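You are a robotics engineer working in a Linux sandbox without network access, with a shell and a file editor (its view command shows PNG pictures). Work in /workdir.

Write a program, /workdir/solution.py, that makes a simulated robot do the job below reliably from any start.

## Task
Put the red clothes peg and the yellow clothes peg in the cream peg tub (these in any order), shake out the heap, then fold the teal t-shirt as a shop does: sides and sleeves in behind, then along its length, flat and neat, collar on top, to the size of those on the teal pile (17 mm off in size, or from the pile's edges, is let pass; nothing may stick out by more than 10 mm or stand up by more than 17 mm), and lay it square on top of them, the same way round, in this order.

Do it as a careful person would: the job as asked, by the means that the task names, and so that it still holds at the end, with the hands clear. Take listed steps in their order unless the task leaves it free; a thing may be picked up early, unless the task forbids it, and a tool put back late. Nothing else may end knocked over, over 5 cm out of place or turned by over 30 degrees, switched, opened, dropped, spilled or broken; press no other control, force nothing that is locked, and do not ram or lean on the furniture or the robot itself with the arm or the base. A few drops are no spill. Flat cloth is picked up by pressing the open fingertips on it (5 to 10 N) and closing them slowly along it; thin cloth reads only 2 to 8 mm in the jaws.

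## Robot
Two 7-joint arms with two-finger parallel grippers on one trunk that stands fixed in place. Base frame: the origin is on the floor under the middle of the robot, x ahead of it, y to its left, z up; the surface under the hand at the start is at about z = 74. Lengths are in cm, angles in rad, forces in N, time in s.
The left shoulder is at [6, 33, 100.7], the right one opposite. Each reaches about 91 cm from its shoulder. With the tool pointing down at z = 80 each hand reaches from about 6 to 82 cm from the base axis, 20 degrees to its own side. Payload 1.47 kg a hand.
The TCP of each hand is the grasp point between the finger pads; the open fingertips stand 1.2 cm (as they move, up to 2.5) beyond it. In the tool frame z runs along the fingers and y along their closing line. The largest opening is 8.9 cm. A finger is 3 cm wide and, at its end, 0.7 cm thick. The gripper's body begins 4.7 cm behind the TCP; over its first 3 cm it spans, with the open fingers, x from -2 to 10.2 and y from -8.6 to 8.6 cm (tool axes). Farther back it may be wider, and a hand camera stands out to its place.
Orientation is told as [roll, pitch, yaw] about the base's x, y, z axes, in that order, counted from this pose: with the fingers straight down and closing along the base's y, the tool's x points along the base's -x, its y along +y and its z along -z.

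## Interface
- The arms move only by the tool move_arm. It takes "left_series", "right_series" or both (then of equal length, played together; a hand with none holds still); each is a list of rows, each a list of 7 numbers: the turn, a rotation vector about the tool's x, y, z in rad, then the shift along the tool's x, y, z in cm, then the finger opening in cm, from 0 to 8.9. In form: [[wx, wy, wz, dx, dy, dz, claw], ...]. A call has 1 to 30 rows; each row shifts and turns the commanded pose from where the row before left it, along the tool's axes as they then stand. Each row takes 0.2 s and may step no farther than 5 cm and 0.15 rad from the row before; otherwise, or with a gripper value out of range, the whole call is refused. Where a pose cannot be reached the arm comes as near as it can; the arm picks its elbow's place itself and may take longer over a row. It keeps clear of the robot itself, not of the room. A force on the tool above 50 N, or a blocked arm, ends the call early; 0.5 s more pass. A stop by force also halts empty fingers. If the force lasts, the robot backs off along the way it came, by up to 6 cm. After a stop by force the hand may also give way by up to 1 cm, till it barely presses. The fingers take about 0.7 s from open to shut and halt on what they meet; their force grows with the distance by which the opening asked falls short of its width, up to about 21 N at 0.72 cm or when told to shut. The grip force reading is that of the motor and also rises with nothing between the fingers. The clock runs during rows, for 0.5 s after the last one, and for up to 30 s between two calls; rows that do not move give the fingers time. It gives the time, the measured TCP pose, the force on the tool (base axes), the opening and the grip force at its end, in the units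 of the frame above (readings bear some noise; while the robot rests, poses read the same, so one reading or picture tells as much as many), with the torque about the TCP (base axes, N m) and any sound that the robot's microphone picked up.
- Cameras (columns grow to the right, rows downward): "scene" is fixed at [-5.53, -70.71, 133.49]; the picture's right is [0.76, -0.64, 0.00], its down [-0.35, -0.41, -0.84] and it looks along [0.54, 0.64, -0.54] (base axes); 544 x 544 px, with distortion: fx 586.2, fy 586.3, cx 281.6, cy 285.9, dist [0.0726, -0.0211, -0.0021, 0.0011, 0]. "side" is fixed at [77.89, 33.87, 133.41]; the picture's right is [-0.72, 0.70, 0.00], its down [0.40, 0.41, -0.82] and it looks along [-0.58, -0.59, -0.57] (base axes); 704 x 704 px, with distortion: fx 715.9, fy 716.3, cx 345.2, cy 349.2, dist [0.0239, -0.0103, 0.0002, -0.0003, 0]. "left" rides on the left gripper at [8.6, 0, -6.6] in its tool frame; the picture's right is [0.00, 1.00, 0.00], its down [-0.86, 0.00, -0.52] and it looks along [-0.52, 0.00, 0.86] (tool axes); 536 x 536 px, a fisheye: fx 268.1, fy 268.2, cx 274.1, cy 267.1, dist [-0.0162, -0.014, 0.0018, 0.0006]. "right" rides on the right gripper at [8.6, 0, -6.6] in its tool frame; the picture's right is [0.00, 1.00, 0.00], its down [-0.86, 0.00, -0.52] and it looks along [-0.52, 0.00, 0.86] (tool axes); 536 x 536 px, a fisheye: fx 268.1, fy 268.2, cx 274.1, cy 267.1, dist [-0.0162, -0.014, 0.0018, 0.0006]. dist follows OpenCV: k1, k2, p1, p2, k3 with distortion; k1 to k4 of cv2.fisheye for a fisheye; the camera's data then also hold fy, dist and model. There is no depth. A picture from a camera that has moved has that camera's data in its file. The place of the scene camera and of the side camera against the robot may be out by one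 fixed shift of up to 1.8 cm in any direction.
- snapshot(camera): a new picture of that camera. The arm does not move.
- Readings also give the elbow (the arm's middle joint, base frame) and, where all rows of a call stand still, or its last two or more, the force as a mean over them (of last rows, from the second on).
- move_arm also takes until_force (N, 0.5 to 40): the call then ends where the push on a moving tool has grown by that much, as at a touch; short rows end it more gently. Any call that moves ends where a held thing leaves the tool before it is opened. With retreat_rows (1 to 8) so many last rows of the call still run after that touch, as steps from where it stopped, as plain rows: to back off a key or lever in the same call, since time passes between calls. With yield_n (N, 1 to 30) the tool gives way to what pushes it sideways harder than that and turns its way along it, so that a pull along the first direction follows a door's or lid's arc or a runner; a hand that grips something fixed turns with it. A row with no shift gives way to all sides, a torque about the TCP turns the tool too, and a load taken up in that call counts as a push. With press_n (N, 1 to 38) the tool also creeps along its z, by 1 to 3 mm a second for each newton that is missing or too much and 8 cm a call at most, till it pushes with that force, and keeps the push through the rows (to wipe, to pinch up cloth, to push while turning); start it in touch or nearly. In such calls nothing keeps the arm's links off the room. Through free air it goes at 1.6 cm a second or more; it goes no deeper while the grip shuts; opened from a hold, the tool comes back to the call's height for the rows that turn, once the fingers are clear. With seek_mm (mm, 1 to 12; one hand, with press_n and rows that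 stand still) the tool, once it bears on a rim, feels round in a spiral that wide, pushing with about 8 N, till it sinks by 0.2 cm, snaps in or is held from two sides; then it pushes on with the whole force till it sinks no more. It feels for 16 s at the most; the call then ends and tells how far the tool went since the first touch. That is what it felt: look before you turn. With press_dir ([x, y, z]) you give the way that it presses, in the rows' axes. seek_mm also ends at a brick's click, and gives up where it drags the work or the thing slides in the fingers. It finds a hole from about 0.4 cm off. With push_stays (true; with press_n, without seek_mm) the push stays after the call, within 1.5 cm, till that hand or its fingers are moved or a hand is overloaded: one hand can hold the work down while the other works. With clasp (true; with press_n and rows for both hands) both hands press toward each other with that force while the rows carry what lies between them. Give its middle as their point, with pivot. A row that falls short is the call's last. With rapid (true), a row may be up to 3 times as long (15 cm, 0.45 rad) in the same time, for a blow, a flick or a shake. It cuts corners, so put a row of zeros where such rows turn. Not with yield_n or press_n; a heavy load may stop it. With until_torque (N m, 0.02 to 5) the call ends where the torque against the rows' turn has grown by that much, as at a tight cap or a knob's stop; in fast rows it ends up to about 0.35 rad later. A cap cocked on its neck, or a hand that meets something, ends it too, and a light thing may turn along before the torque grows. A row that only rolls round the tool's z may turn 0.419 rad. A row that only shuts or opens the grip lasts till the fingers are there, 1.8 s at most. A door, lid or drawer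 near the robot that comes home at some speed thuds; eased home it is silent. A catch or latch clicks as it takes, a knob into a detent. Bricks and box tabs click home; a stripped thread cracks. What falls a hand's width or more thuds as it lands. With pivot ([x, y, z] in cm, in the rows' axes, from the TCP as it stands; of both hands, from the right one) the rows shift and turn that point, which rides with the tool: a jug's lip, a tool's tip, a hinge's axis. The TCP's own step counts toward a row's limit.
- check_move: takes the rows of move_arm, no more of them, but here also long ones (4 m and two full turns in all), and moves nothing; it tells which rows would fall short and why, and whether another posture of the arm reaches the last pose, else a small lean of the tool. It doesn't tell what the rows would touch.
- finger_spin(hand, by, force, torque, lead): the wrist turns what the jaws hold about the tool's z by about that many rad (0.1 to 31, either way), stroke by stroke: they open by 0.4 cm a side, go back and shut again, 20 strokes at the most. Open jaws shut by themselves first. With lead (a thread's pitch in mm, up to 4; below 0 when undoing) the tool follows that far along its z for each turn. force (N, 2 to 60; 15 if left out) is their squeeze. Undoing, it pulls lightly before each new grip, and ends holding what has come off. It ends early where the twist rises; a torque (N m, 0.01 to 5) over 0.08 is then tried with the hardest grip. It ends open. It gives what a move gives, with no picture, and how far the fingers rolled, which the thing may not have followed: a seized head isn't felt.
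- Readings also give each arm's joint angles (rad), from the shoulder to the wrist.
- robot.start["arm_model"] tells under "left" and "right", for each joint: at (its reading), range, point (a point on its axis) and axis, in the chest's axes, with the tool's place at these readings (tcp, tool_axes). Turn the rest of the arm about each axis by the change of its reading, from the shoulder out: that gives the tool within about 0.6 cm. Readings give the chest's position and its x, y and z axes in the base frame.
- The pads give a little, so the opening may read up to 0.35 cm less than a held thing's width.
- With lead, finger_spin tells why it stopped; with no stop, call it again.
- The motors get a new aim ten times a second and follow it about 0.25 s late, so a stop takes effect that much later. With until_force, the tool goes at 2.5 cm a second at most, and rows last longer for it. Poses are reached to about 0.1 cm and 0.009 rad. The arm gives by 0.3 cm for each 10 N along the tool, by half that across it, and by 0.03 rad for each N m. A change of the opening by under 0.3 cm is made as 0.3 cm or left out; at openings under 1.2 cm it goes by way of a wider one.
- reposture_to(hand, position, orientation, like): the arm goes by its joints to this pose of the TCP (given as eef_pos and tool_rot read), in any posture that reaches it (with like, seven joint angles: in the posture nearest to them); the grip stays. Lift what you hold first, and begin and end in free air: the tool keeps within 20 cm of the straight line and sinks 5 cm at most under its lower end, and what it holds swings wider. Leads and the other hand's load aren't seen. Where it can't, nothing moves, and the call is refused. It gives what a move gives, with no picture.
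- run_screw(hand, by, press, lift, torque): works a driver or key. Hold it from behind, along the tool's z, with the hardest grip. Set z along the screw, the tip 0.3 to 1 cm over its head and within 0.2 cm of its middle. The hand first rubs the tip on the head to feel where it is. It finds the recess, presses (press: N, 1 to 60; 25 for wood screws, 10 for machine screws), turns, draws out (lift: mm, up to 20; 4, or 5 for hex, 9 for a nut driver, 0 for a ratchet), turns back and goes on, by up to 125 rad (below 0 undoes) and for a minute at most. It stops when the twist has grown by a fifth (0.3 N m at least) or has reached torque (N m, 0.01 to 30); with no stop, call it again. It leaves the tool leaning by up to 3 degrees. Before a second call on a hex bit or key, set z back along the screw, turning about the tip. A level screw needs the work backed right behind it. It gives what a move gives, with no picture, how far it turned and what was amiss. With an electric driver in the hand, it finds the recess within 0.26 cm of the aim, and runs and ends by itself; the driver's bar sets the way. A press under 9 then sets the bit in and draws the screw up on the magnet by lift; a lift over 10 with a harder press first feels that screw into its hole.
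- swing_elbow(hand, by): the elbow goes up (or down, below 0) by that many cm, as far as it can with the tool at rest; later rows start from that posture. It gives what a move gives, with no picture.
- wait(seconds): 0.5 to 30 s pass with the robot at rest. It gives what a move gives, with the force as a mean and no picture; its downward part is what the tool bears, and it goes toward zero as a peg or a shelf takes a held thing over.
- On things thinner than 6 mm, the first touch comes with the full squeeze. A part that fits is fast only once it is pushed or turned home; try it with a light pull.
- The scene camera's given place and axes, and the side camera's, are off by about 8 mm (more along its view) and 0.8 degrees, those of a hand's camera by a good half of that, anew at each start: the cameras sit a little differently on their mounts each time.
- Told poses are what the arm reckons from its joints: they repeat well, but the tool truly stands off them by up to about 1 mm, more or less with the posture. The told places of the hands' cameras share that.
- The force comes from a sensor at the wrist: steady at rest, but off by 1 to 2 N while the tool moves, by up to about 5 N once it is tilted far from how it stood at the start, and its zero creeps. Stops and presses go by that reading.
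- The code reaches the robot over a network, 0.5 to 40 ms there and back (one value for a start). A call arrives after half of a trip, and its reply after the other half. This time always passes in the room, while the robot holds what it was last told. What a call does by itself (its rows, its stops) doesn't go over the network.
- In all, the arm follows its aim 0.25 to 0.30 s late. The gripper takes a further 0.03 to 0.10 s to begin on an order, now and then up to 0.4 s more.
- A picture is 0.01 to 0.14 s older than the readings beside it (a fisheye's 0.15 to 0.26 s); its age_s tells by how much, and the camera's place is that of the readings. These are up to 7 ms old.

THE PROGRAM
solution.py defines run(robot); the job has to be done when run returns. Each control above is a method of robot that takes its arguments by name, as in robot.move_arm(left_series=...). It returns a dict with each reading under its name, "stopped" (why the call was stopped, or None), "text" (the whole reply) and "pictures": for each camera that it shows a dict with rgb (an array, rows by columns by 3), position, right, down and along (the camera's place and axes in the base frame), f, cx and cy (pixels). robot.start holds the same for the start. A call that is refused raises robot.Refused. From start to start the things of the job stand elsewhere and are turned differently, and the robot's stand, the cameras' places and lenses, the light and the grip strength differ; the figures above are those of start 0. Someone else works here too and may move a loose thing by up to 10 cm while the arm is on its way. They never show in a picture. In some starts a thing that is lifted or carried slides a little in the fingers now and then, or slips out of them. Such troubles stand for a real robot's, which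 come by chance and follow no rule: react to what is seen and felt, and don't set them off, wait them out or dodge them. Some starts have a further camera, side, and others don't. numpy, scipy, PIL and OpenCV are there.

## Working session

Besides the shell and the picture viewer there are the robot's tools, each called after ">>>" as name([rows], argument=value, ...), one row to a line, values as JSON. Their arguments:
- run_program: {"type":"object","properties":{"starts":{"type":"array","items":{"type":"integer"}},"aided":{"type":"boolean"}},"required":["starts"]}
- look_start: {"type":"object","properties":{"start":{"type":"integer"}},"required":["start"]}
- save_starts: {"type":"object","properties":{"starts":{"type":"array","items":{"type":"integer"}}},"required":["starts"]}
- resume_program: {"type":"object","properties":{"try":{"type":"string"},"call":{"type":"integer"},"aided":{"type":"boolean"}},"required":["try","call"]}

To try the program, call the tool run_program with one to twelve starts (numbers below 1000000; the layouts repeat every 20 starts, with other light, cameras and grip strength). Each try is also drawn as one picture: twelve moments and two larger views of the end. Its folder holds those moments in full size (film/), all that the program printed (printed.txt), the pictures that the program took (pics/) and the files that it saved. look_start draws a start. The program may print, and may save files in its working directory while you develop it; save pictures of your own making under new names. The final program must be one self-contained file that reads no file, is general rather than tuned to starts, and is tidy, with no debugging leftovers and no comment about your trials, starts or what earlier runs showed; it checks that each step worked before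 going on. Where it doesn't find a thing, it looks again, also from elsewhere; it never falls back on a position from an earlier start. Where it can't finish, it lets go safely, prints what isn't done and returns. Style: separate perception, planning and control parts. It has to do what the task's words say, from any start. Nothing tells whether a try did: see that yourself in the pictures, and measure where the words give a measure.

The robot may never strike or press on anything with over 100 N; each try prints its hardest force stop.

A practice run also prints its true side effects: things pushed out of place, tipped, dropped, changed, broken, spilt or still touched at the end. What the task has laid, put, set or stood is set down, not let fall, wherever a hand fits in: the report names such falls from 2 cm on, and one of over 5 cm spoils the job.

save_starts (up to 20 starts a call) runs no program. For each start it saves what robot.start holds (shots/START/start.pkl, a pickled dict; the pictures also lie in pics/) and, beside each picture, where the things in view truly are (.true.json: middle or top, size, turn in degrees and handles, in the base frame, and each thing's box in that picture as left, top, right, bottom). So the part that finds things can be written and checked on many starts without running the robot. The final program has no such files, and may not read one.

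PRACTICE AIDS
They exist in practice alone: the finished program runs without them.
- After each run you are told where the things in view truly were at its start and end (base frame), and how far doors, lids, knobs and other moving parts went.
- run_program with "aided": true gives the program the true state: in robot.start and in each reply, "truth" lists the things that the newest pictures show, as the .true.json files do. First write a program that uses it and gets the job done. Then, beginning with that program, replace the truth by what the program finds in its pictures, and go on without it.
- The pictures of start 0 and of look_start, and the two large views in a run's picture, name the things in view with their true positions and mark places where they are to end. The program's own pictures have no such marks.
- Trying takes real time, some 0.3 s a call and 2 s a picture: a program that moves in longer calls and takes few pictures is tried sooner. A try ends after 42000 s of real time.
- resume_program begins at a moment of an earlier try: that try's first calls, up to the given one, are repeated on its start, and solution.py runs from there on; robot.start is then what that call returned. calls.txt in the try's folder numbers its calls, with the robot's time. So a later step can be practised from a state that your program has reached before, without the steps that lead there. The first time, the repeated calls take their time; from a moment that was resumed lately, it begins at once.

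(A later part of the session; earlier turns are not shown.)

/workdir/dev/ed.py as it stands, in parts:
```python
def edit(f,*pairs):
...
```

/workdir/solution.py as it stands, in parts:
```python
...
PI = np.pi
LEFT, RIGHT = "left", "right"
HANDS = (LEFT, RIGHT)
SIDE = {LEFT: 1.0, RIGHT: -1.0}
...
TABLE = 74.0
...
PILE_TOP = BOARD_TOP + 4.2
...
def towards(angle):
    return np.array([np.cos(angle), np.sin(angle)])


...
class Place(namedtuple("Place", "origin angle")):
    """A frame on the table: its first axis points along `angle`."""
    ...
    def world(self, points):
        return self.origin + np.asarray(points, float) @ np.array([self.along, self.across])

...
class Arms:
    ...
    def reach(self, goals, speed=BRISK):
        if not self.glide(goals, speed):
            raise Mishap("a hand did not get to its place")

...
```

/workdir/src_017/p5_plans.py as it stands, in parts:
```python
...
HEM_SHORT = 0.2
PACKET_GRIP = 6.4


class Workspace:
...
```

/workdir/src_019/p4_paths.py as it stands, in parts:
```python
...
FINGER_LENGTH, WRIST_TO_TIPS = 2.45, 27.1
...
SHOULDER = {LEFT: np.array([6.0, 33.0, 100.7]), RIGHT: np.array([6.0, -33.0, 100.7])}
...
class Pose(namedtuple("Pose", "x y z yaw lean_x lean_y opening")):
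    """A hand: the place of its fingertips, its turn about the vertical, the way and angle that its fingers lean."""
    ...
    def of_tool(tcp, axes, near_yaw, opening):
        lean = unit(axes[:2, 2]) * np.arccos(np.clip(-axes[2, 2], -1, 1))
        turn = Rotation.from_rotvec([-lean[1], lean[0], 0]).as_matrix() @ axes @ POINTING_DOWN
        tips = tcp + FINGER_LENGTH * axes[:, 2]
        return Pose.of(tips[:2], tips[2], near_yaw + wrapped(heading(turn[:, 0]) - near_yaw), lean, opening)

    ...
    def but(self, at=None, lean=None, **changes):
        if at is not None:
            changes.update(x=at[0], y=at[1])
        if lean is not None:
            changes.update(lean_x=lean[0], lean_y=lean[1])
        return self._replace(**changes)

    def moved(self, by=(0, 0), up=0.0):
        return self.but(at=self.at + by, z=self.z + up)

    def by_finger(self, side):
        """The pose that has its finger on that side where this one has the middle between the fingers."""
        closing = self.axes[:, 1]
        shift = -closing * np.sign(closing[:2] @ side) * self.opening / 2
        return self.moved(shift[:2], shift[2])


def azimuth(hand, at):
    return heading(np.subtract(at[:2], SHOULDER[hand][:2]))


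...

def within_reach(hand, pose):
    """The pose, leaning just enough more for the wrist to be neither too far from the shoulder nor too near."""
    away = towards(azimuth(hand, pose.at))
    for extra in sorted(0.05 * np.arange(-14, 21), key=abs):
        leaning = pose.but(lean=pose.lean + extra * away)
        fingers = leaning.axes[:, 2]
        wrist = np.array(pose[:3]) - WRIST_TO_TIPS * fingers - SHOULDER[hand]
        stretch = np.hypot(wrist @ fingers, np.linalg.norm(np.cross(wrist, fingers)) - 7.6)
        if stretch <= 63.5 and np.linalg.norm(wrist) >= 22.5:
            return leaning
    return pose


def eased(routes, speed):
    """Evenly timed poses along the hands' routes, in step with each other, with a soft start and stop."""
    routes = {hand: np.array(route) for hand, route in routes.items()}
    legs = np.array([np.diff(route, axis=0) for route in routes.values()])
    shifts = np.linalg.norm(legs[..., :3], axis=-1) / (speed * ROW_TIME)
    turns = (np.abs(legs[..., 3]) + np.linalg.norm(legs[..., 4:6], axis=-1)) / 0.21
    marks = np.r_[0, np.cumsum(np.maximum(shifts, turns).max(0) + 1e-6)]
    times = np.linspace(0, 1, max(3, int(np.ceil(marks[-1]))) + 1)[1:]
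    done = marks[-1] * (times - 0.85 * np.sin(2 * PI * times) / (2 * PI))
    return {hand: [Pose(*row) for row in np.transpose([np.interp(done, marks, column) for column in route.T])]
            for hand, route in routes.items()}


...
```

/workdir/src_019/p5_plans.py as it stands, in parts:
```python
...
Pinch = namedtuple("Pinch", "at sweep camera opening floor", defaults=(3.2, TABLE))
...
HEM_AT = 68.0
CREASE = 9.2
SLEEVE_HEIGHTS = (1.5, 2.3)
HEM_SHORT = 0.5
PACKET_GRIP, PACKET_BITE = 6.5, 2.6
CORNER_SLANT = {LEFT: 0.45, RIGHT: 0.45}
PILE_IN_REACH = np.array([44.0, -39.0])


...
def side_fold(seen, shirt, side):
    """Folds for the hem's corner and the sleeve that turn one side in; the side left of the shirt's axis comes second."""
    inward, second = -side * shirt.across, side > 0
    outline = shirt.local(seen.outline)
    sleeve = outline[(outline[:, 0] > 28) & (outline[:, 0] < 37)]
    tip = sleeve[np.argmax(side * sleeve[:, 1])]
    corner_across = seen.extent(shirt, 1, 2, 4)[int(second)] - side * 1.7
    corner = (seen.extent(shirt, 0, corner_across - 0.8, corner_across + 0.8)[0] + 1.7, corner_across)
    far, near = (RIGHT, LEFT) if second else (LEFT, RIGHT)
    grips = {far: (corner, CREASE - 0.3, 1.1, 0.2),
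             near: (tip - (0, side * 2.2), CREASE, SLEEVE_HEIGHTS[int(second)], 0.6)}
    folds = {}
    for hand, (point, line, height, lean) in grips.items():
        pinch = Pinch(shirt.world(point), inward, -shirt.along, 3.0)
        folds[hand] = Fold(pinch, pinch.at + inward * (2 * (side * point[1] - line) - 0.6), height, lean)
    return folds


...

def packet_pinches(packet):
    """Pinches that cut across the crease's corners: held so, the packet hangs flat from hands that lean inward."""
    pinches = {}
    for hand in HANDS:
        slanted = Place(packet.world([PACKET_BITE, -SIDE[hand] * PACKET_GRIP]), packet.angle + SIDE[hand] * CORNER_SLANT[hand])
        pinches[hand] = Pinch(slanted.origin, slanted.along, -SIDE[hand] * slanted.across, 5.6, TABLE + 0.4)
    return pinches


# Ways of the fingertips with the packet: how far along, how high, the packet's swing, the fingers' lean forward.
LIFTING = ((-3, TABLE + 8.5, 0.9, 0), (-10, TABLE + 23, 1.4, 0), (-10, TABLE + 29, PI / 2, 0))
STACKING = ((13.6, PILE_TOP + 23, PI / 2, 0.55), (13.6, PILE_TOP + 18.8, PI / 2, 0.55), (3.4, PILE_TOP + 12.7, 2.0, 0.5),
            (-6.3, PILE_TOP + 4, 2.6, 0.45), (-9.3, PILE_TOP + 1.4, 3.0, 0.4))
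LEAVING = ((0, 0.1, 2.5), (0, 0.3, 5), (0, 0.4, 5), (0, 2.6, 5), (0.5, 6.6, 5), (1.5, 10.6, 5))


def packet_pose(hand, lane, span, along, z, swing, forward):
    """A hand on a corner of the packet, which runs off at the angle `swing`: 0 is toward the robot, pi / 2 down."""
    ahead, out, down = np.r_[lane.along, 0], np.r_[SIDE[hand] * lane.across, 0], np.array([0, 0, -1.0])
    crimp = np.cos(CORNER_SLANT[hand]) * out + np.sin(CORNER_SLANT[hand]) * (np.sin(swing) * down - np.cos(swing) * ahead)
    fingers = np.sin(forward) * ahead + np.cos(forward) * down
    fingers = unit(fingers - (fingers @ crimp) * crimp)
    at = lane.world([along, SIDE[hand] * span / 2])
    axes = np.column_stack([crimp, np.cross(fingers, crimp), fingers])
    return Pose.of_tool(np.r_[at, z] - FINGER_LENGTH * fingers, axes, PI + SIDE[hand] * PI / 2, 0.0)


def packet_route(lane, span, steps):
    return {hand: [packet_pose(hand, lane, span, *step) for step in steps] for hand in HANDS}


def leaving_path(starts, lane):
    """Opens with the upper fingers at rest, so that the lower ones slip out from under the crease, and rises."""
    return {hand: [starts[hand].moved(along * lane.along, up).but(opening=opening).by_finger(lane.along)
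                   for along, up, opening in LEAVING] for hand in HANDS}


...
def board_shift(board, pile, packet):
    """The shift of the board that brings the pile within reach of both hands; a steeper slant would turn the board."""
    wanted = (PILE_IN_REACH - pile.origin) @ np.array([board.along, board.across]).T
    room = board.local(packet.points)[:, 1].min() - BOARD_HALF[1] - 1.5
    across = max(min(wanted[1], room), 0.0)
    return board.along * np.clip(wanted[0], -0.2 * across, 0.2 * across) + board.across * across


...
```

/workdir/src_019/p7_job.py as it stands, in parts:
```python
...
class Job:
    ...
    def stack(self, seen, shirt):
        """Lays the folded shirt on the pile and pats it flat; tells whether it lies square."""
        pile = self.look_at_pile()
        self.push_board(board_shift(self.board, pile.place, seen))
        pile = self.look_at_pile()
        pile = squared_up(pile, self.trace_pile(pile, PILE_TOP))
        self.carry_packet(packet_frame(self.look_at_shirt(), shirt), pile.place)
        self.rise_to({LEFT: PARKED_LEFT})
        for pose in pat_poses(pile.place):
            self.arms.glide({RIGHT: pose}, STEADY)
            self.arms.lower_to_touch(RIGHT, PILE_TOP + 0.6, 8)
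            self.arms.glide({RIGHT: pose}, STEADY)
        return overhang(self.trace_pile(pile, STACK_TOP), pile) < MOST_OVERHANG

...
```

View /workdir/pics/t.png

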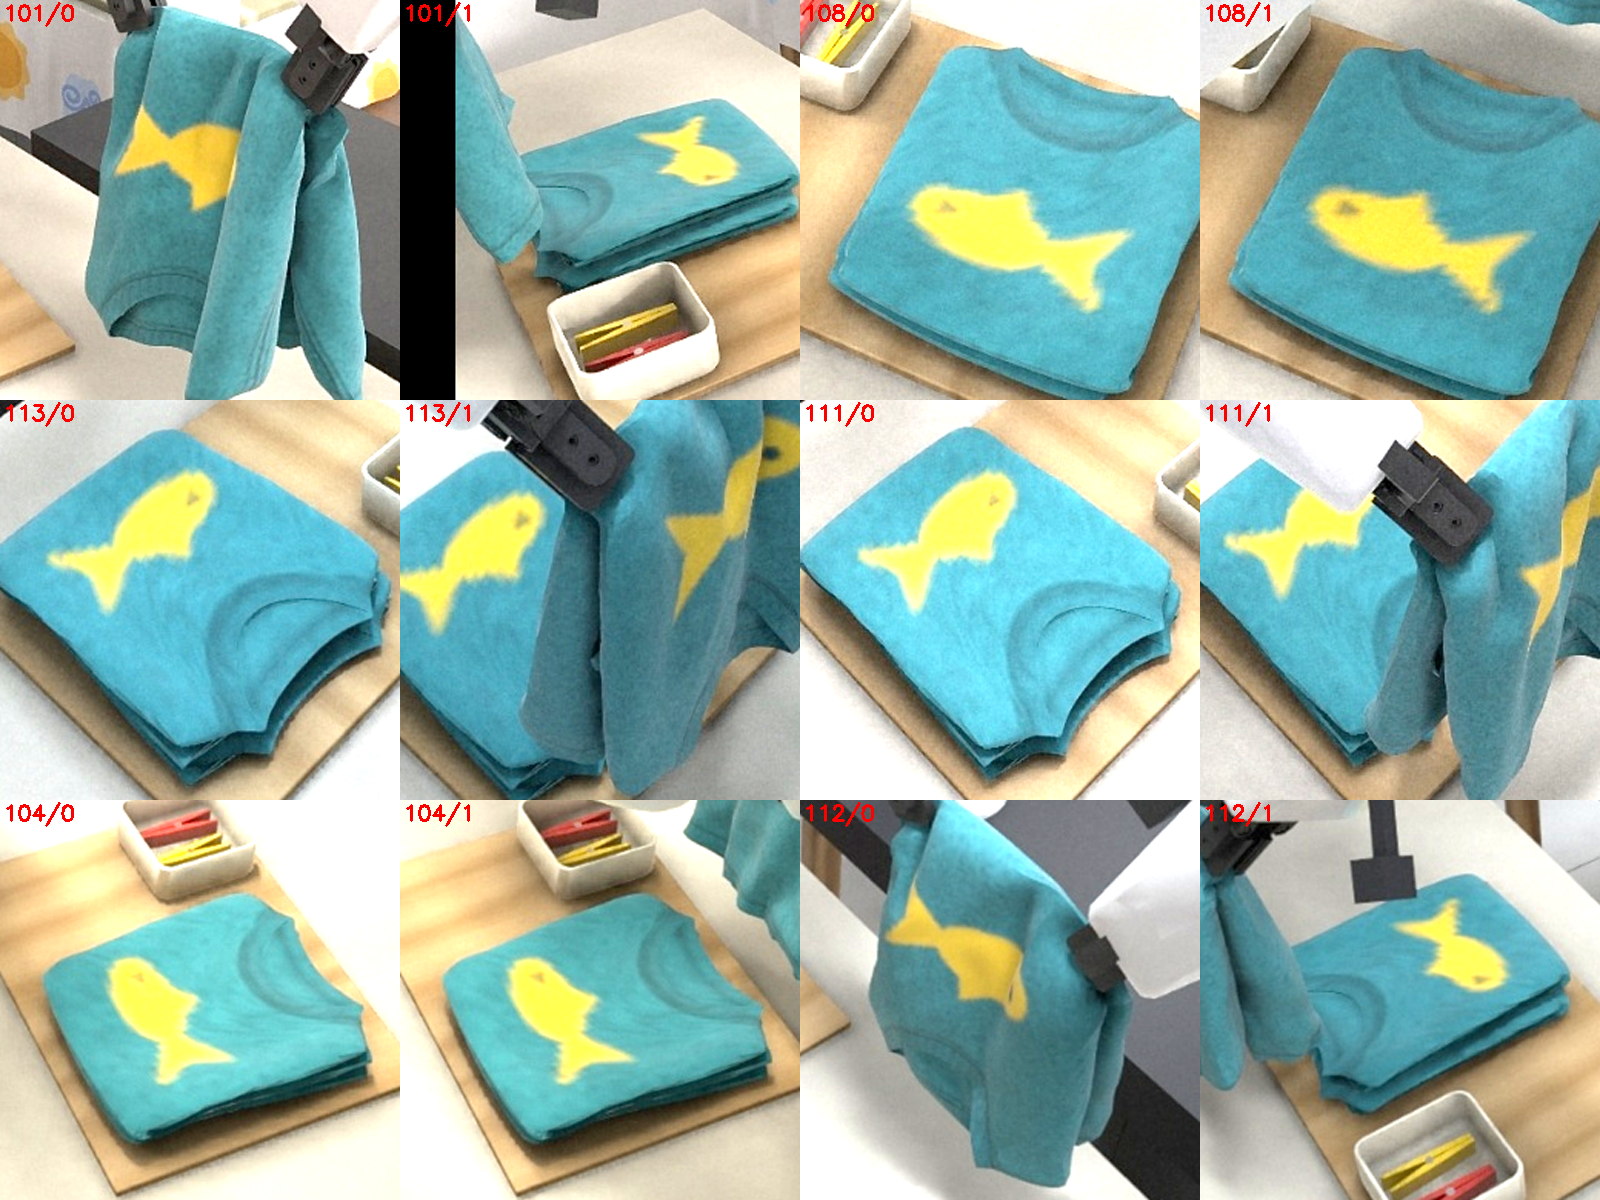

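```bash
cd /workdir; python dev/fin.py 019 dev_views 101 102 104 105 108 111 112 113 117; for s in 101 102 104 105 108 111 112 113 114 115 116 117; do grep -h "packet_frame" runs/019_start$s/log.txt | sed 's/array//g; s/Place(origin=//' | cut -c18-170; done; grep -h "squared" runs/019_start*/log.txt | sed 's/np.float64//g' | cut -c30-150; grep " stack " runs/019_start104/log.txt | cut -c1-200; python dev/steps.py 019 101 108 113 111
```

```text
101 corners [[-9.0, -8.1], [10.4, -8.1], [10.0, 12.8], [-9.0, 9.0]] top 82.4 neck [10.5  0.4] hem [[9.8, 12.3], [9.0, -5.2]]
102 corners [[-10.5, 8.0], [-10.4, -7.6], [9.2, -9.6], [9.1, 10.5]] top 82.3 neck [10.3 -1. ] hem [[10.2, 7.7], [9.2, -4.3]]
104 corners [[-10.5, 8.4], [-10.8, -7.7], [9.6, -9.2], [8.3, 10.1]] top 82.1 neck [10.2 -0.5] hem [[9.4, 5.8], [8.6, -4.3]]
105 corners [[-10.2, 8.4], [-10.1, -8.1], [10.3, -8.7], [8.3, 10.9]] top 82.2 neck [10.8  0.2] hem [[9.5, 8.1], [8.5, -4.9]]
108 corners [[-10.3, 9.7], [-10.5, -8.8], [10.0, -9.0], [8.6, 12.5]] top 82.1 neck [11.  -0.1] hem [[8.6, 12.5], [8.8, -5.5]]
111 corners [[-10.1, 8.6], [-10.7, -8.4], [6.9, -10.7], [8.3, 9.1]] top 82.6 neck [10.4 -0.5] hem [[10.2, 3.6], [8.2, -6.2]]
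112 corners [[-10.6, 8.5], [-11.0, -7.6], [9.3, -8.5], [8.7, 9.2]] top 82.4 neck [10.5 -0.8] hem [[8.9, 5.1], [8.7, -3.9]]
113 corners [[-10.7, -8.7], [8.7, -10.9], [9.4, 10.8], [-10.6, 8.3]] top 82.1 neck [10.5  0.3] hem [[10.3, 8.9], [9.4, -7.6]]
117 corners [[-10.1, 8.7], [-10.0, -7.6], [10.2, -7.8], [8.9, 10.4]] top 82.7 neck [10.4  0.6] hem [[9.9, 6.8], [8.4, -2.6]]
 (([45.12, -2.95]), angle=-3.1013852491543754), 'len', ([-0.26, 20.76]), ([ 0.35, 21.84]), 'w', ([-8.55,  8.68]), ([-8.7,  8.8]))
 (([45.97, -4.93]), angle=3.0341571569490275), 'len', ([ 0.02, 20.81]), ([ 0.32, 21.52]), 'w', ([-8.53,  8.54]), ([-8.69,  8.73]))
 (([45.19, -1.86]), angle=-3.1446630150998454), 'len', ([-0.12, 20.58]), ([ 0.51, 21.21]), 'w', ([-8.45,  8.8 ]), ([-8.57,  8.83]))
 (([46.06, -2.04]), angle=3.12541102795268), 'len', ([ 0.07, 20.92]), ([-0.06, 20.79]), 'w', ([-8.86,  8.99]), ([-9.02,  9.12]))
 (([45.78, -3.43]), angle=3.1247716833451853), 'len', ([-0.05, 21.39]), ([ 0.12, 21.11]), 'w', ([-9.36,  9.42]), ([-9.35,  9.39]))
 (([46.18, -5.59]), angle=3.0622462410285056), 'len', ([-0.01, 20.58]), ([ 0.22, 21.44]), 'w', ([-8.88,  9.18]), ([-9.12,  9.38]))
 (([45.81, -1.61]), angle=3.1413440488148736), 'len', ([-0.09, 20.91]), ([ 0.21, 20.46]), 'w', ([-8.66,  8.59]), ([-8.81,  8.74]))
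 (([46.02, -6.2 ]), angle=2.974578485537803), 'len', ([-0.07, 20.49]), ([ 0.29, 21.89]), 'w', ([-9.07,  9.25]), ([-9.11,  9.31]))
 (([45.91, -2.23]), angle=-3.149355081790586), 'len', ([-0.19, 20.97]), ([ 0.5, 21.8]), 'w', ([-8.94,  9.05]), ([-9.03,  9.13]))
 (([45.27, -1.8 ]), angle=-3.147579561167626), 'len', ([ 0.23, 20.78]), ([ 0.15, 20.85]), 'w', ([-8.68,  8.88]), ([-8.91,  9.08]))
 (([45.9 , -1.63]), angle=-3.1109457895213177), 'len', ([ 0.45, 21.17]), ([-0.32, 21.  ]), 'w', ([-9.01,  8.77]), ([-9.12,  8.9 ]))
 (([45.01, -3.46]), angle=-3.1416241544629293), 'len', ([-0.3, 20.7]), ([ 0.46, 21.31]), 'w', ([-8.71,  8.69]), ([-8.71,  8.84]))
ace(origin=array([ 44.  , -40.75]), angle=(-0.14304473163930986)), length=(22.251883662370933), width=(17.995384933280924
ace(origin=array([ 43.63, -38.66]), angle=(0.013564669830706573)), length=(22.349492593106582), width=(17.898852456585473
ace(origin=array([ 44.  , -38.64]), angle=(-0.035598088570932655)), length=(22.233052185257556), width=(17.90089642487840
ace(origin=array([ 42.84, -38.71]), angle=(0.11257342427401994)), length=(22.2703611022949), width=(17.755065808825062))
ace(origin=array([ 44.18, -38.68]), angle=(0.04512539725175146)), length=(22.42870532439475), width=(17.941813040719857))
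ace(origin=array([ 43.72, -39.05]), angle=(0.015405968077723632)), length=(22.242187773766325), width=(17.938167938931294
ace(origin=array([ 44.14, -38.6 ]), angle=(-0.007360257535850439)), length=(22.287251654133623), width=(17.95629629629629
ace(origin=array([ 43.25, -40.03]), angle=(-0.08020369868862144)), length=(22.195904757001273), width=(18.15074828604915)
ace(origin=array([ 44.09, -38.71]), angle=(-0.10637687266563223)), length=(22.19518037392617), width=(17.920414779217346)
ace(origin=array([ 42.84, -38.74]), angle=(0.1760386848753326)), length=(22.284746235838256), width=(18.028837821750322))
ace(origin=array([ 44.15, -38.57]), angle=(0.025010407419251944)), length=(22.26182853482393), width=(17.78749262827403))
ace(origin=array([ 42.76, -38.62]), angle=(0.07258896712087687)), length=(22.357257229709735), width=(17.950010730386097)
#148 t=198.6 rt=5 n=3 stack L[41.9, 18.0, 111.9] F[-0.2, -0.1, -0.6] g8.8 e[2, 32, 130]  
#149 t=200.8 rt=8 n=8 stack R[44.4, -33.1, 85.7] F[-0.2, 0.3, -0.1] g5.47 e[8, -33, 130]  
#150 t=203.6 rt=139 n=11 stack R[44.4, -33.1, 82.2] F[-0.5, 0.4, 3.0] g5.47 e[11, -33, 130] until_force=8  
#151 t=204.8 rt=74 n=3 stack R[44.4, -33.1, 85.6] F[0.2, 0.1, -0.4] g5.47 e[8, -33, 130]  
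#152 t=205.9 rt=4 n=3 stack R[47.6, -33.1, 85.8] F[-0.1, 0.3, 0.0] g5.47 e[11, -33, 130]  
#153 t=208.7 rt=126 n=11 stack R[47.6, -33.1, 82.2] F[-0.2, 0.2, 3.0] g5.47 e[13, -33, 130] until_force=8  
#154 t=209.9 rt=81 n=3 stack R[47.4, -33.2, 85.5] F[-0.3, 0.1, -0.9] g5.47 e[11, -33, 130]  
#155 t=211.1 rt=4 n=3 stack R[47.1, -44.4, 85.8] F[-0.6, 0.1, -0.2] g5.47 e[12, -34, 130]  
#156 t=214.6 rt=214 n=11 stack R[47.2, -44.4, 82.2] F[-1.0, 0.7, 4.7] g5.44 e[14, -35, 129] until_force=8  
#157 t=215.8 rt=82 n=3 stack R[47.0, -44.4, 85.6] F[-0.1, 0.1, -0.6] g5.41 e[12, -34, 130]  
#158 t=216.9 rt=4 n=3 stack R[44.2, -44.2, 85.7] F[-0.1, 0.3, -0.3] g5.41 e[9, -34, 130]  
#159 t=219.7 rt=142 n=11 stack R[44.2, -44.2, 82.3] F[-0.9, 0.4, 3.8] g5.41 e[12, -34, 130] until_force=8  
#160 t=220.9 rt=88 n=3 stack R[44.0, -44.2, 85.6] F[-0.3, 0.1, -0.1] g5.41 e[9, -34, 130]  
```

View /workdir/pics/t.png

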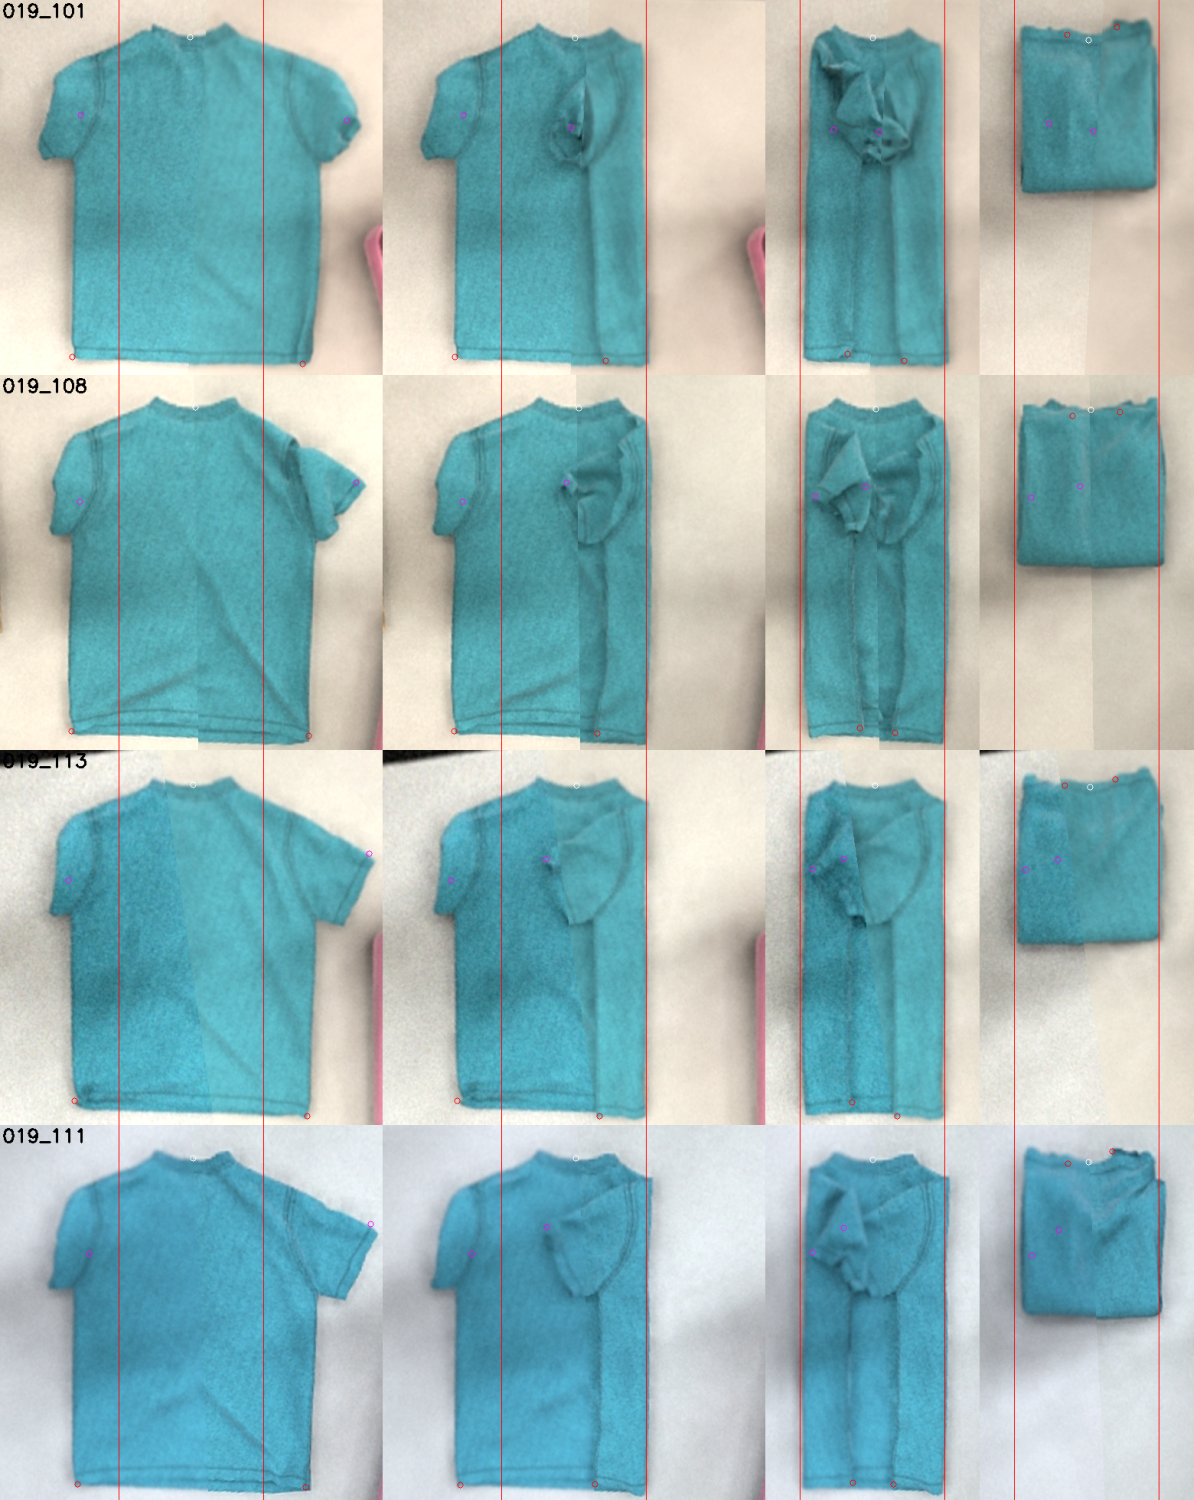

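```bash
cd /workdir && cat > /tmp/ed3.py <<'EOF'
exec(open('dev/ed.py').read())
edit('src/p4_paths.py',
("def within_reach(hand, pose):", "def eased(", '''def in_reach(hand, pose):
    """Whether the wrist is neither too far from the shoulder nor too near."""
    fingers = pose.axes[:, 2]
    wrist = np.array(pose[:3]) - WRIST_TO_TIPS * fingers - SHOULDER[hand]
    stretch = np.hypot(wrist @ fingers, np.linalg.norm(np.cross(wrist, fingers)) - 7.6)
    return stretch <= 63.5 and np.linalg.norm(wrist) >= 22.5


def within_reach(hand, pose):
    """The pose, leaning just enough more to be in reach."""
    away = towards(azimuth(hand, pose.at))
    leaning = (pose.but(lean=pose.lean + extra * away) for extra in sorted(0.05 * np.arange(-14, 21), key=abs))
    return next((each for each in leaning if in_reach(hand, each)), pose)


'''))
edit('src/p5_plans.py',
("CREASE = 9.2\n", "CREASE, HEM_CREASE = 9.35, 8.3\n"),
("PACKET_GRIP, PACKET_BITE = 6.5, 2.6\nCORNER_SLANT = {LEFT: 0.45, RIGHT: 0.45}\nPILE_IN_REACH = np.array([44.0, -39.0])\n", "PACKET_GRIP = 6.4\nPILE_IN_REACH = np.array([44.0, -35.5])\n"),
("CREASE - 0.3, 1.1, 0.2", "HEM_CREASE, 1.1, 0.2"),
("def packet_pinches(packet):", "def packet_route(", '''def packet_pinches(packet):
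    return {hand: Pinch(packet.world([2.8, -SIDE[hand] * PACKET_GRIP]), packet.along, -SIDE[hand] * packet.across,
                        5.0, TABLE + 0.4) for hand in HANDS}


# Ways of the fingertips with the packet: how far along, how high, and how far the fingers are rolled forward.
LIFTING = ((-3, TABLE + 8.5, 0), (-10, TABLE + 23, 0), (-10, TABLE + 29, 0))
STACKING = ((12.3, PILE_TOP + 23, 1.0), (12.3, PILE_TOP + 18, 1.0), (3, PILE_TOP + 12.3, 0.8),
            (-6.2, PILE_TOP + 4, 0.45), (-9.1, PILE_TOP + 1.4, 0.38))
LEAVING = ((0, 0.1, 2.5), (0, 0.3, 5), (0, 0.4, 5), (0, 2.6, 5), (0.5, 6.6, 5), (1.5, 10.6, 5))


def packet_pose(hand, lane, span, along, z, roll):
    """A hand on the packet's crease, rolled about it; it leans inward no more than it must, as that buckles the packet."""
    out, rolled = np.r_[SIDE[hand] * lane.across, 0], np.r_[np.sin(roll) * lane.along, -np.cos(roll)]
    tips = np.r_[lane.world([along, SIDE[hand] * span / 2]), z]
    for inward in np.arange(0, 0.6, 0.03):
        fingers, crimp = Place(np.zeros(2), inward).world([(0, 1), (1, 0)]) @ [out, rolled]
        axes = np.column_stack([crimp, np.cross(fingers, crimp), fingers])
        pose = Pose.of_tool(tips - FINGER_LENGTH * fingers, axes, PI + SIDE[hand] * PI / 2, 0.0)
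        if in_reach(hand, pose):
            break
    return pose


'''),
("[starts[hand].moved(along * lane.along, up).but(opening=opening).by_finger(lane.along)\n", "[within_reach(hand, starts[hand].moved(along * lane.along, up).but(opening=opening).by_finger(lane.along))\n"),
("BOARD_HALF[1] - 1.5\n", "BOARD_HALF[1] - 1.0\n"),
)
edit('src/p7_job.py', ("PILE_TOP + 0.6, 8)", "PILE_TOP + 0.1, 8)"))
EOF
python /tmp/ed3.py && ./mk.sh && cat > /tmp/r.py <<'EOF'
exec(open('/workdir/solution.py').read())
np.set_printoptions(precision=2,suppress=True)
for o,a in [((44,-35.5),0),((44,-37.5),0),((43,-37.5),.17),((44,-37.5),-.15),((44,-42),0),((43,-41),-.1)]:
    L=Place(np.array(o,float),a); R=packet_route(L,12.8,STACKING)
    print(o,a,*[(h,np.array([np.arcsin(abs(p.axes[:2,2]@L.across)) for p in R[h]])) for h in HANDS])
R=packet_route(Place(np.array([44,-38.]),0),13,STACKING)
for h in HANDS:
    for p in R[h]+leaving_path({k:R[k][-1] for k in HANDS},Place(np.array([44,-38.]),0))[h]: print(h,np.array(p))
EOF
python /tmp/r.py; ./mk.sh dev/dry2.py; sed -i 's/^    seen = job.look_at_shirt(); shirt.*/&\n    _ws = job.workspace; job.look_at_shirt = lambda: (_look(job), fake(job, "packet", shirt))[1]/' dev/dry2.py; ./mk.sh dev/dry2.py; python dev/mock.py 18; tail -2 /tmp/mock_start18/log.txt
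```

```text
1353 solution.py
(44, -35.5) 0 ('left', array([0., 0., 0., 0., 0.])) ('right', array([0.  , 0.  , 0.  , 0.  , 0.09]))
(44, -37.5) 0 ('left', array([0.03, 0.  , 0.  , 0.  , 0.  ])) ('right', array([0.  , 0.  , 0.  , 0.  , 0.03]))
(43, -37.5) 0.17 ('left', array([0.06, 0.03, 0.  , 0.  , 0.  ])) ('right', array([0., 0., 0., 0., 0.]))
(44, -37.5) -0.15 ('left', array([0., 0., 0., 0., 0.])) ('right', array([0.  , 0.  , 0.  , 0.09, 0.21]))
(44, -42) 0 ('left', array([0.24, 0.21, 0.09, 0.03, 0.03])) ('right', array([0., 0., 0., 0., 0.]))
(43, -41) -0.1 ('left', array([0.15, 0.12, 0.  , 0.  , 0.  ])) ('right', array([0.  , 0.  , 0.  , 0.  , 0.06]))
left [ 56.3  -31.5  102.     4.68   1.    -0.07   0.  ]
left [ 56.3  -31.5   97.     4.7    1.    -0.04   0.  ]
left [ 47.   -31.5   91.3    4.71   0.8    0.     0.  ]
left [ 37.8  -31.5   83.     4.71   0.45   0.     0.  ]
left [ 34.9  -31.5   80.4    4.71   0.38   0.     0.  ]
left [ 33.74 -31.5   80.04   4.71   0.38   0.     2.5 ]
left [ 32.58 -31.5   79.77   4.71   0.38   0.     5.  ]
left [ 32.58 -31.5   79.87   4.71   0.38   0.     5.  ]
left [ 32.58 -31.5   82.07   4.71   0.38   0.     5.  ]
left [ 33.08 -31.5   86.07   4.71   0.38   0.     5.  ]
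left [ 34.08 -31.5   90.07   4.71   0.38   0.     5.  ]
right [ 56.3  -44.5  102.     1.57   1.     0.     0.  ]
right [ 56.3  -44.5   97.     1.57   1.     0.     0.  ]
right [ 47.   -44.5   91.3    1.57   0.8    0.     0.  ]
right [ 37.8  -44.5   83.     1.57   0.45   0.     0.  ]
right [ 34.9  -44.5   80.4    1.57   0.38   0.     0.  ]
right [ 33.74 -44.5   80.04   1.57   0.33   0.02   2.5 ]
right [ 32.58 -44.5   79.77   1.57   0.29   0.04   5.  ]
right [ 32.58 -44.5   79.87   1.57   0.29   0.04   5.  ]
right [ 32.58 -44.5   82.07   1.57   0.29   0.04   5.  ]
right [ 33.08 -44.5   86.07   1.57   0.38   0.     5.  ]
right [ 34.08 -44.5   90.07   1.57   0.38   0.     5.  ]
1463 solution.py
1464 solution.py
result True
END 1
```

>>> run_program(starts=[15,1])

```text
start 15: the program ran to its end; ended at 68 s after 39 calls; force stops 0; side effects: none; picture: runs/020_start15/film.png
truly, at the start (base frame, cm): red clothes peg middle [34.7, -35.4, 75.6], turned -76.0 degrees; peg tub top [46.6, -36.5, 75.2], turned -80.0 degrees; yellow clothes peg middle [35.7, -40.9, 75.6], turned -76.0 degrees; teal t-shirt middle [44.9, 0.3, 77.0], its own corners (two of the hem, then the upper outer ends) [[37.8, -0.5, 74.2], [43.3, 0.1, 74.1], [48.5, -9.9, 74.1], [38.9, 7.8, 74.1]], the middle of its top edge [53.5, -2.4, 74.4], 20% lying open; folded teal t-shirt middle [42.2, -55.6, 77.9], turned -79.0 degrees; folded teal t-shirt middle [43.3, -54.4, 75.8], turned -82.0 degrees; plywood shirt board middle [41.6, -49.0, 74.4], turned -80.0 degrees; cream peg tub middle [46.6, -36.5, 76.8], turned -80.0 degrees
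truly, at the end (base frame, cm): red clothes peg middle [35.2, -35.5, 75.6], turned -77.0 degrees; peg tub top [47.0, -36.5, 75.2], turned -81.0 degrees; yellow clothes peg middle [36.1, -40.9, 75.6], turned -77.0 degrees; teal t-shirt middle [44.6, -9.9, 75.7], its own corners (two of the hem, then the upper outer ends) [[36.9, -16.4, 74.2], [41.4, -21.3, 74.2], [48.5, -11.4, 74.1], [36.3, 6.6, 74.2]], the middle of its top edge [53.9, -2.6, 74.4], 38% lying open; cream peg tub middle [47.0, -36.5, 76.8], turned -81.0 degrees; plywood shirt board middle [42.0, -49.0, 74.4], turned -81.0 degrees; folded teal t-shirt middle [42.6, -55.7, 77.9], turned -79.0 degrees; folded teal t-shirt middle [43.7, -54.5, 75.8], turned -82.0 degrees

start 1: the program ran to its end; ended at 65 s after 39 calls; force stops 0; side effects: none; picture: runs/020_start1/film.png
truly, at the start (base frame, cm): red clothes peg middle [38.3, -33.5, 75.6], turned -95.0 degrees; peg tub top [49.2, -38.2, 75.2], turned -99.0 degrees; yellow clothes peg middle [35.1, -39.7, 75.6], turned -104.0 degrees; teal t-shirt middle [44.9, 0.3, 77.0], its own corners (two of the hem, then the upper outer ends) [[37.8, -0.5, 74.2], [43.3, 0.1, 74.1], [48.5, -9.9, 74.1], [38.9, 7.8, 74.1]], the middle of its top edge [53.5, -2.4, 74.4], 20% lying open; folded teal t-shirt middle [39.1, -55.1, 77.9], turned -97.0 degrees; folded teal t-shirt middle [40.1, -55.4, 75.8], turned -100.0 degrees; plywood shirt board middle [40.6, -48.5, 74.4], turned -99.0 degrees; cream peg tub middle [49.2, -38.2, 76.8], turned -99.0 degrees
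truly, at the end (base frame, cm): red clothes peg middle [38.3, -33.9, 75.6], turned -94.0 degrees; peg tub top [49.3, -38.6, 75.2], turned -99.0 degrees; yellow clothes peg middle [35.2, -40.1, 75.6], turned -104.0 degrees; teal t-shirt middle [44.9, 0.3, 77.0], its own corners (two of the hem, then the upper outer ends) [[37.8, -0.5, 74.2], [43.3, 0.1, 74.1], [48.5, -9.9, 74.1], [38.9, 7.8, 74.1]], the middle of its top edge [53.5, -2.4, 74.4], 20% lying open; cream peg tub middle [49.3, -38.6, 76.8], turned -99.0 degrees; plywood shirt board middle [40.6, -48.9, 74.4], turned -99.0 degrees; folded teal t-shirt middle [39.1, -55.4, 77.9], turned -97.0 degrees; folded teal t-shirt middle [40.1, -55.8, 75.8], turned -100.0 degrees; pink washing tub middle [60.5, 33.7, 77.5], turned 17.0 degrees
```

```bash
cd /workdir && for s in 15 1; do echo == $s; grep -h "carry_packet\|squared\|Mishap\|Error" runs/020_start$s/log.txt | cut -c1-330; done
```

```text
== 15
   > squared_up Pile(place=Place(origin=array([ 43.17, -36.69]), angle=np.float64(0.1943059447245545)), length=np.float64(22.00646807058613), width=np.float64(17.893781833122237))
#21 t=30.4 rt=8 n=10 stack/carry_packet L[45.7, 4.4, 86.0] F[0.0, 0.0, 0.0] g4.97 e[16, 28, 128] R[45.8, -8.4, 86.1] F[0.1, -0.1, 0.2] g5.0 e[14, -28, 129]  
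#22 t=32.3 rt=13 n=7 stack/carry_packet L[43.5, 4.3, 86.0] F[0.1, 0.0, -0.1] g0.0 e[14, 28, 129] R[43.4, -8.4, 86.1] F[0.3, -0.2, 0.2] g0.0 e[12, -29, 130]  
#23 t=34.3 rt=5 n=7 stack/carry_packet L[33.5, 4.3, 105.5] F[0.0, 0.0, 0.0] g0.0 e[2, 34, 130] R[33.4, -8.4, 105.4] F[-0.1, -0.1, -0.2] g0.0 e[2, -37, 130]  
#24 t=38.1 rt=10 n=16 stack/carry_packet L[51.9, -28.4, 103.4] F[0.1, -0.4, 0.1] g0.0 e[13, 8, 114] R[54.6, -41.0, 103.3] F[-0.7, -0.9, 0.5] g0.0 e[-1, -46, 126]  
#25 t=41.6 rt=10 n=15 stack/carry_packet L[32.2, -32.3, 82.6] F[0.1, -0.1, -0.2] g0.0 e[9, 5, 112] R[34.6, -44.7, 82.6] F[-0.2, -0.1, 0.4] g0.0 e[-7, -41, 126]  
#26 t=43.7 rt=4 n=6 stack/carry_packet L[31.4, -32.5, 92.3] F[0.0, 0.0, -0.5] g5.0 e[9, 6, 113] R[33.8, -44.9, 92.4] F[-0.2, -0.3, -0.1] g5.04 e[-16, -40, 119]  
== 1
   > squared_up Pile(place=Place(origin=array([ 42.92, -38.77]), angle=np.float64(-0.13114080164867511)), length=np.float64(22.702432366646107), width=np.float64(18.56100757147831))
#21 t=30.1 rt=10 n=10 stack/carry_packet L[45.8, 4.3, 86.0] F[0.2, 0.0, -0.1] g5.01 e[15, 27, 128] R[45.6, -8.5, 86.0] F[-0.2, -0.2, -0.2] g4.95 e[14, -28, 129]  
#22 t=32.1 rt=24 n=7 stack/carry_packet L[43.5, 4.3, 86.0] F[0.1, -0.1, 0.0] g0.0 e[14, 28, 129] R[43.3, -8.4, 86.1] F[-0.1, -0.1, -0.1] g0.0 e[12, -29, 130]  
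#23 t=34.1 rt=7 n=7 stack/carry_packet L[33.5, 4.4, 105.4] F[0.0, 0.1, -0.3] g0.0 e[3, 34, 130] R[33.3, -8.4, 105.4] F[0.0, -0.2, -0.2] g0.0 e[1, -36, 130]  
#24 t=38.3 rt=18 n=18 stack/carry_packet L[53.9, -33.7, 103.4] F[0.1, -0.4, 0.0] g0.0 e[19, 9, 114] R[52.4, -46.3, 103.3] F[-0.2, -0.2, -0.1] g0.0 e[-1, -37, 130]  
#25 t=41.8 rt=14 n=15 stack/carry_packet L[33.8, -31.1, 82.6] F[0.3, -0.1, -0.2] g0.0 e[15, 9, 117] R[32.1, -44.2, 82.5] F[-0.1, -0.2, 0.2] g0.0 e[-12, -40, 123]  
#26 t=43.8 rt=7 n=6 stack/carry_packet L[33.0, -31.1, 92.3] F[0.1, 0.1, 0.1] g5.01 e[14, 11, 119] R[31.3, -44.2, 92.2] F[-0.1, -0.1, -0.2] g5.04 e[-19, -39, 115]  
```

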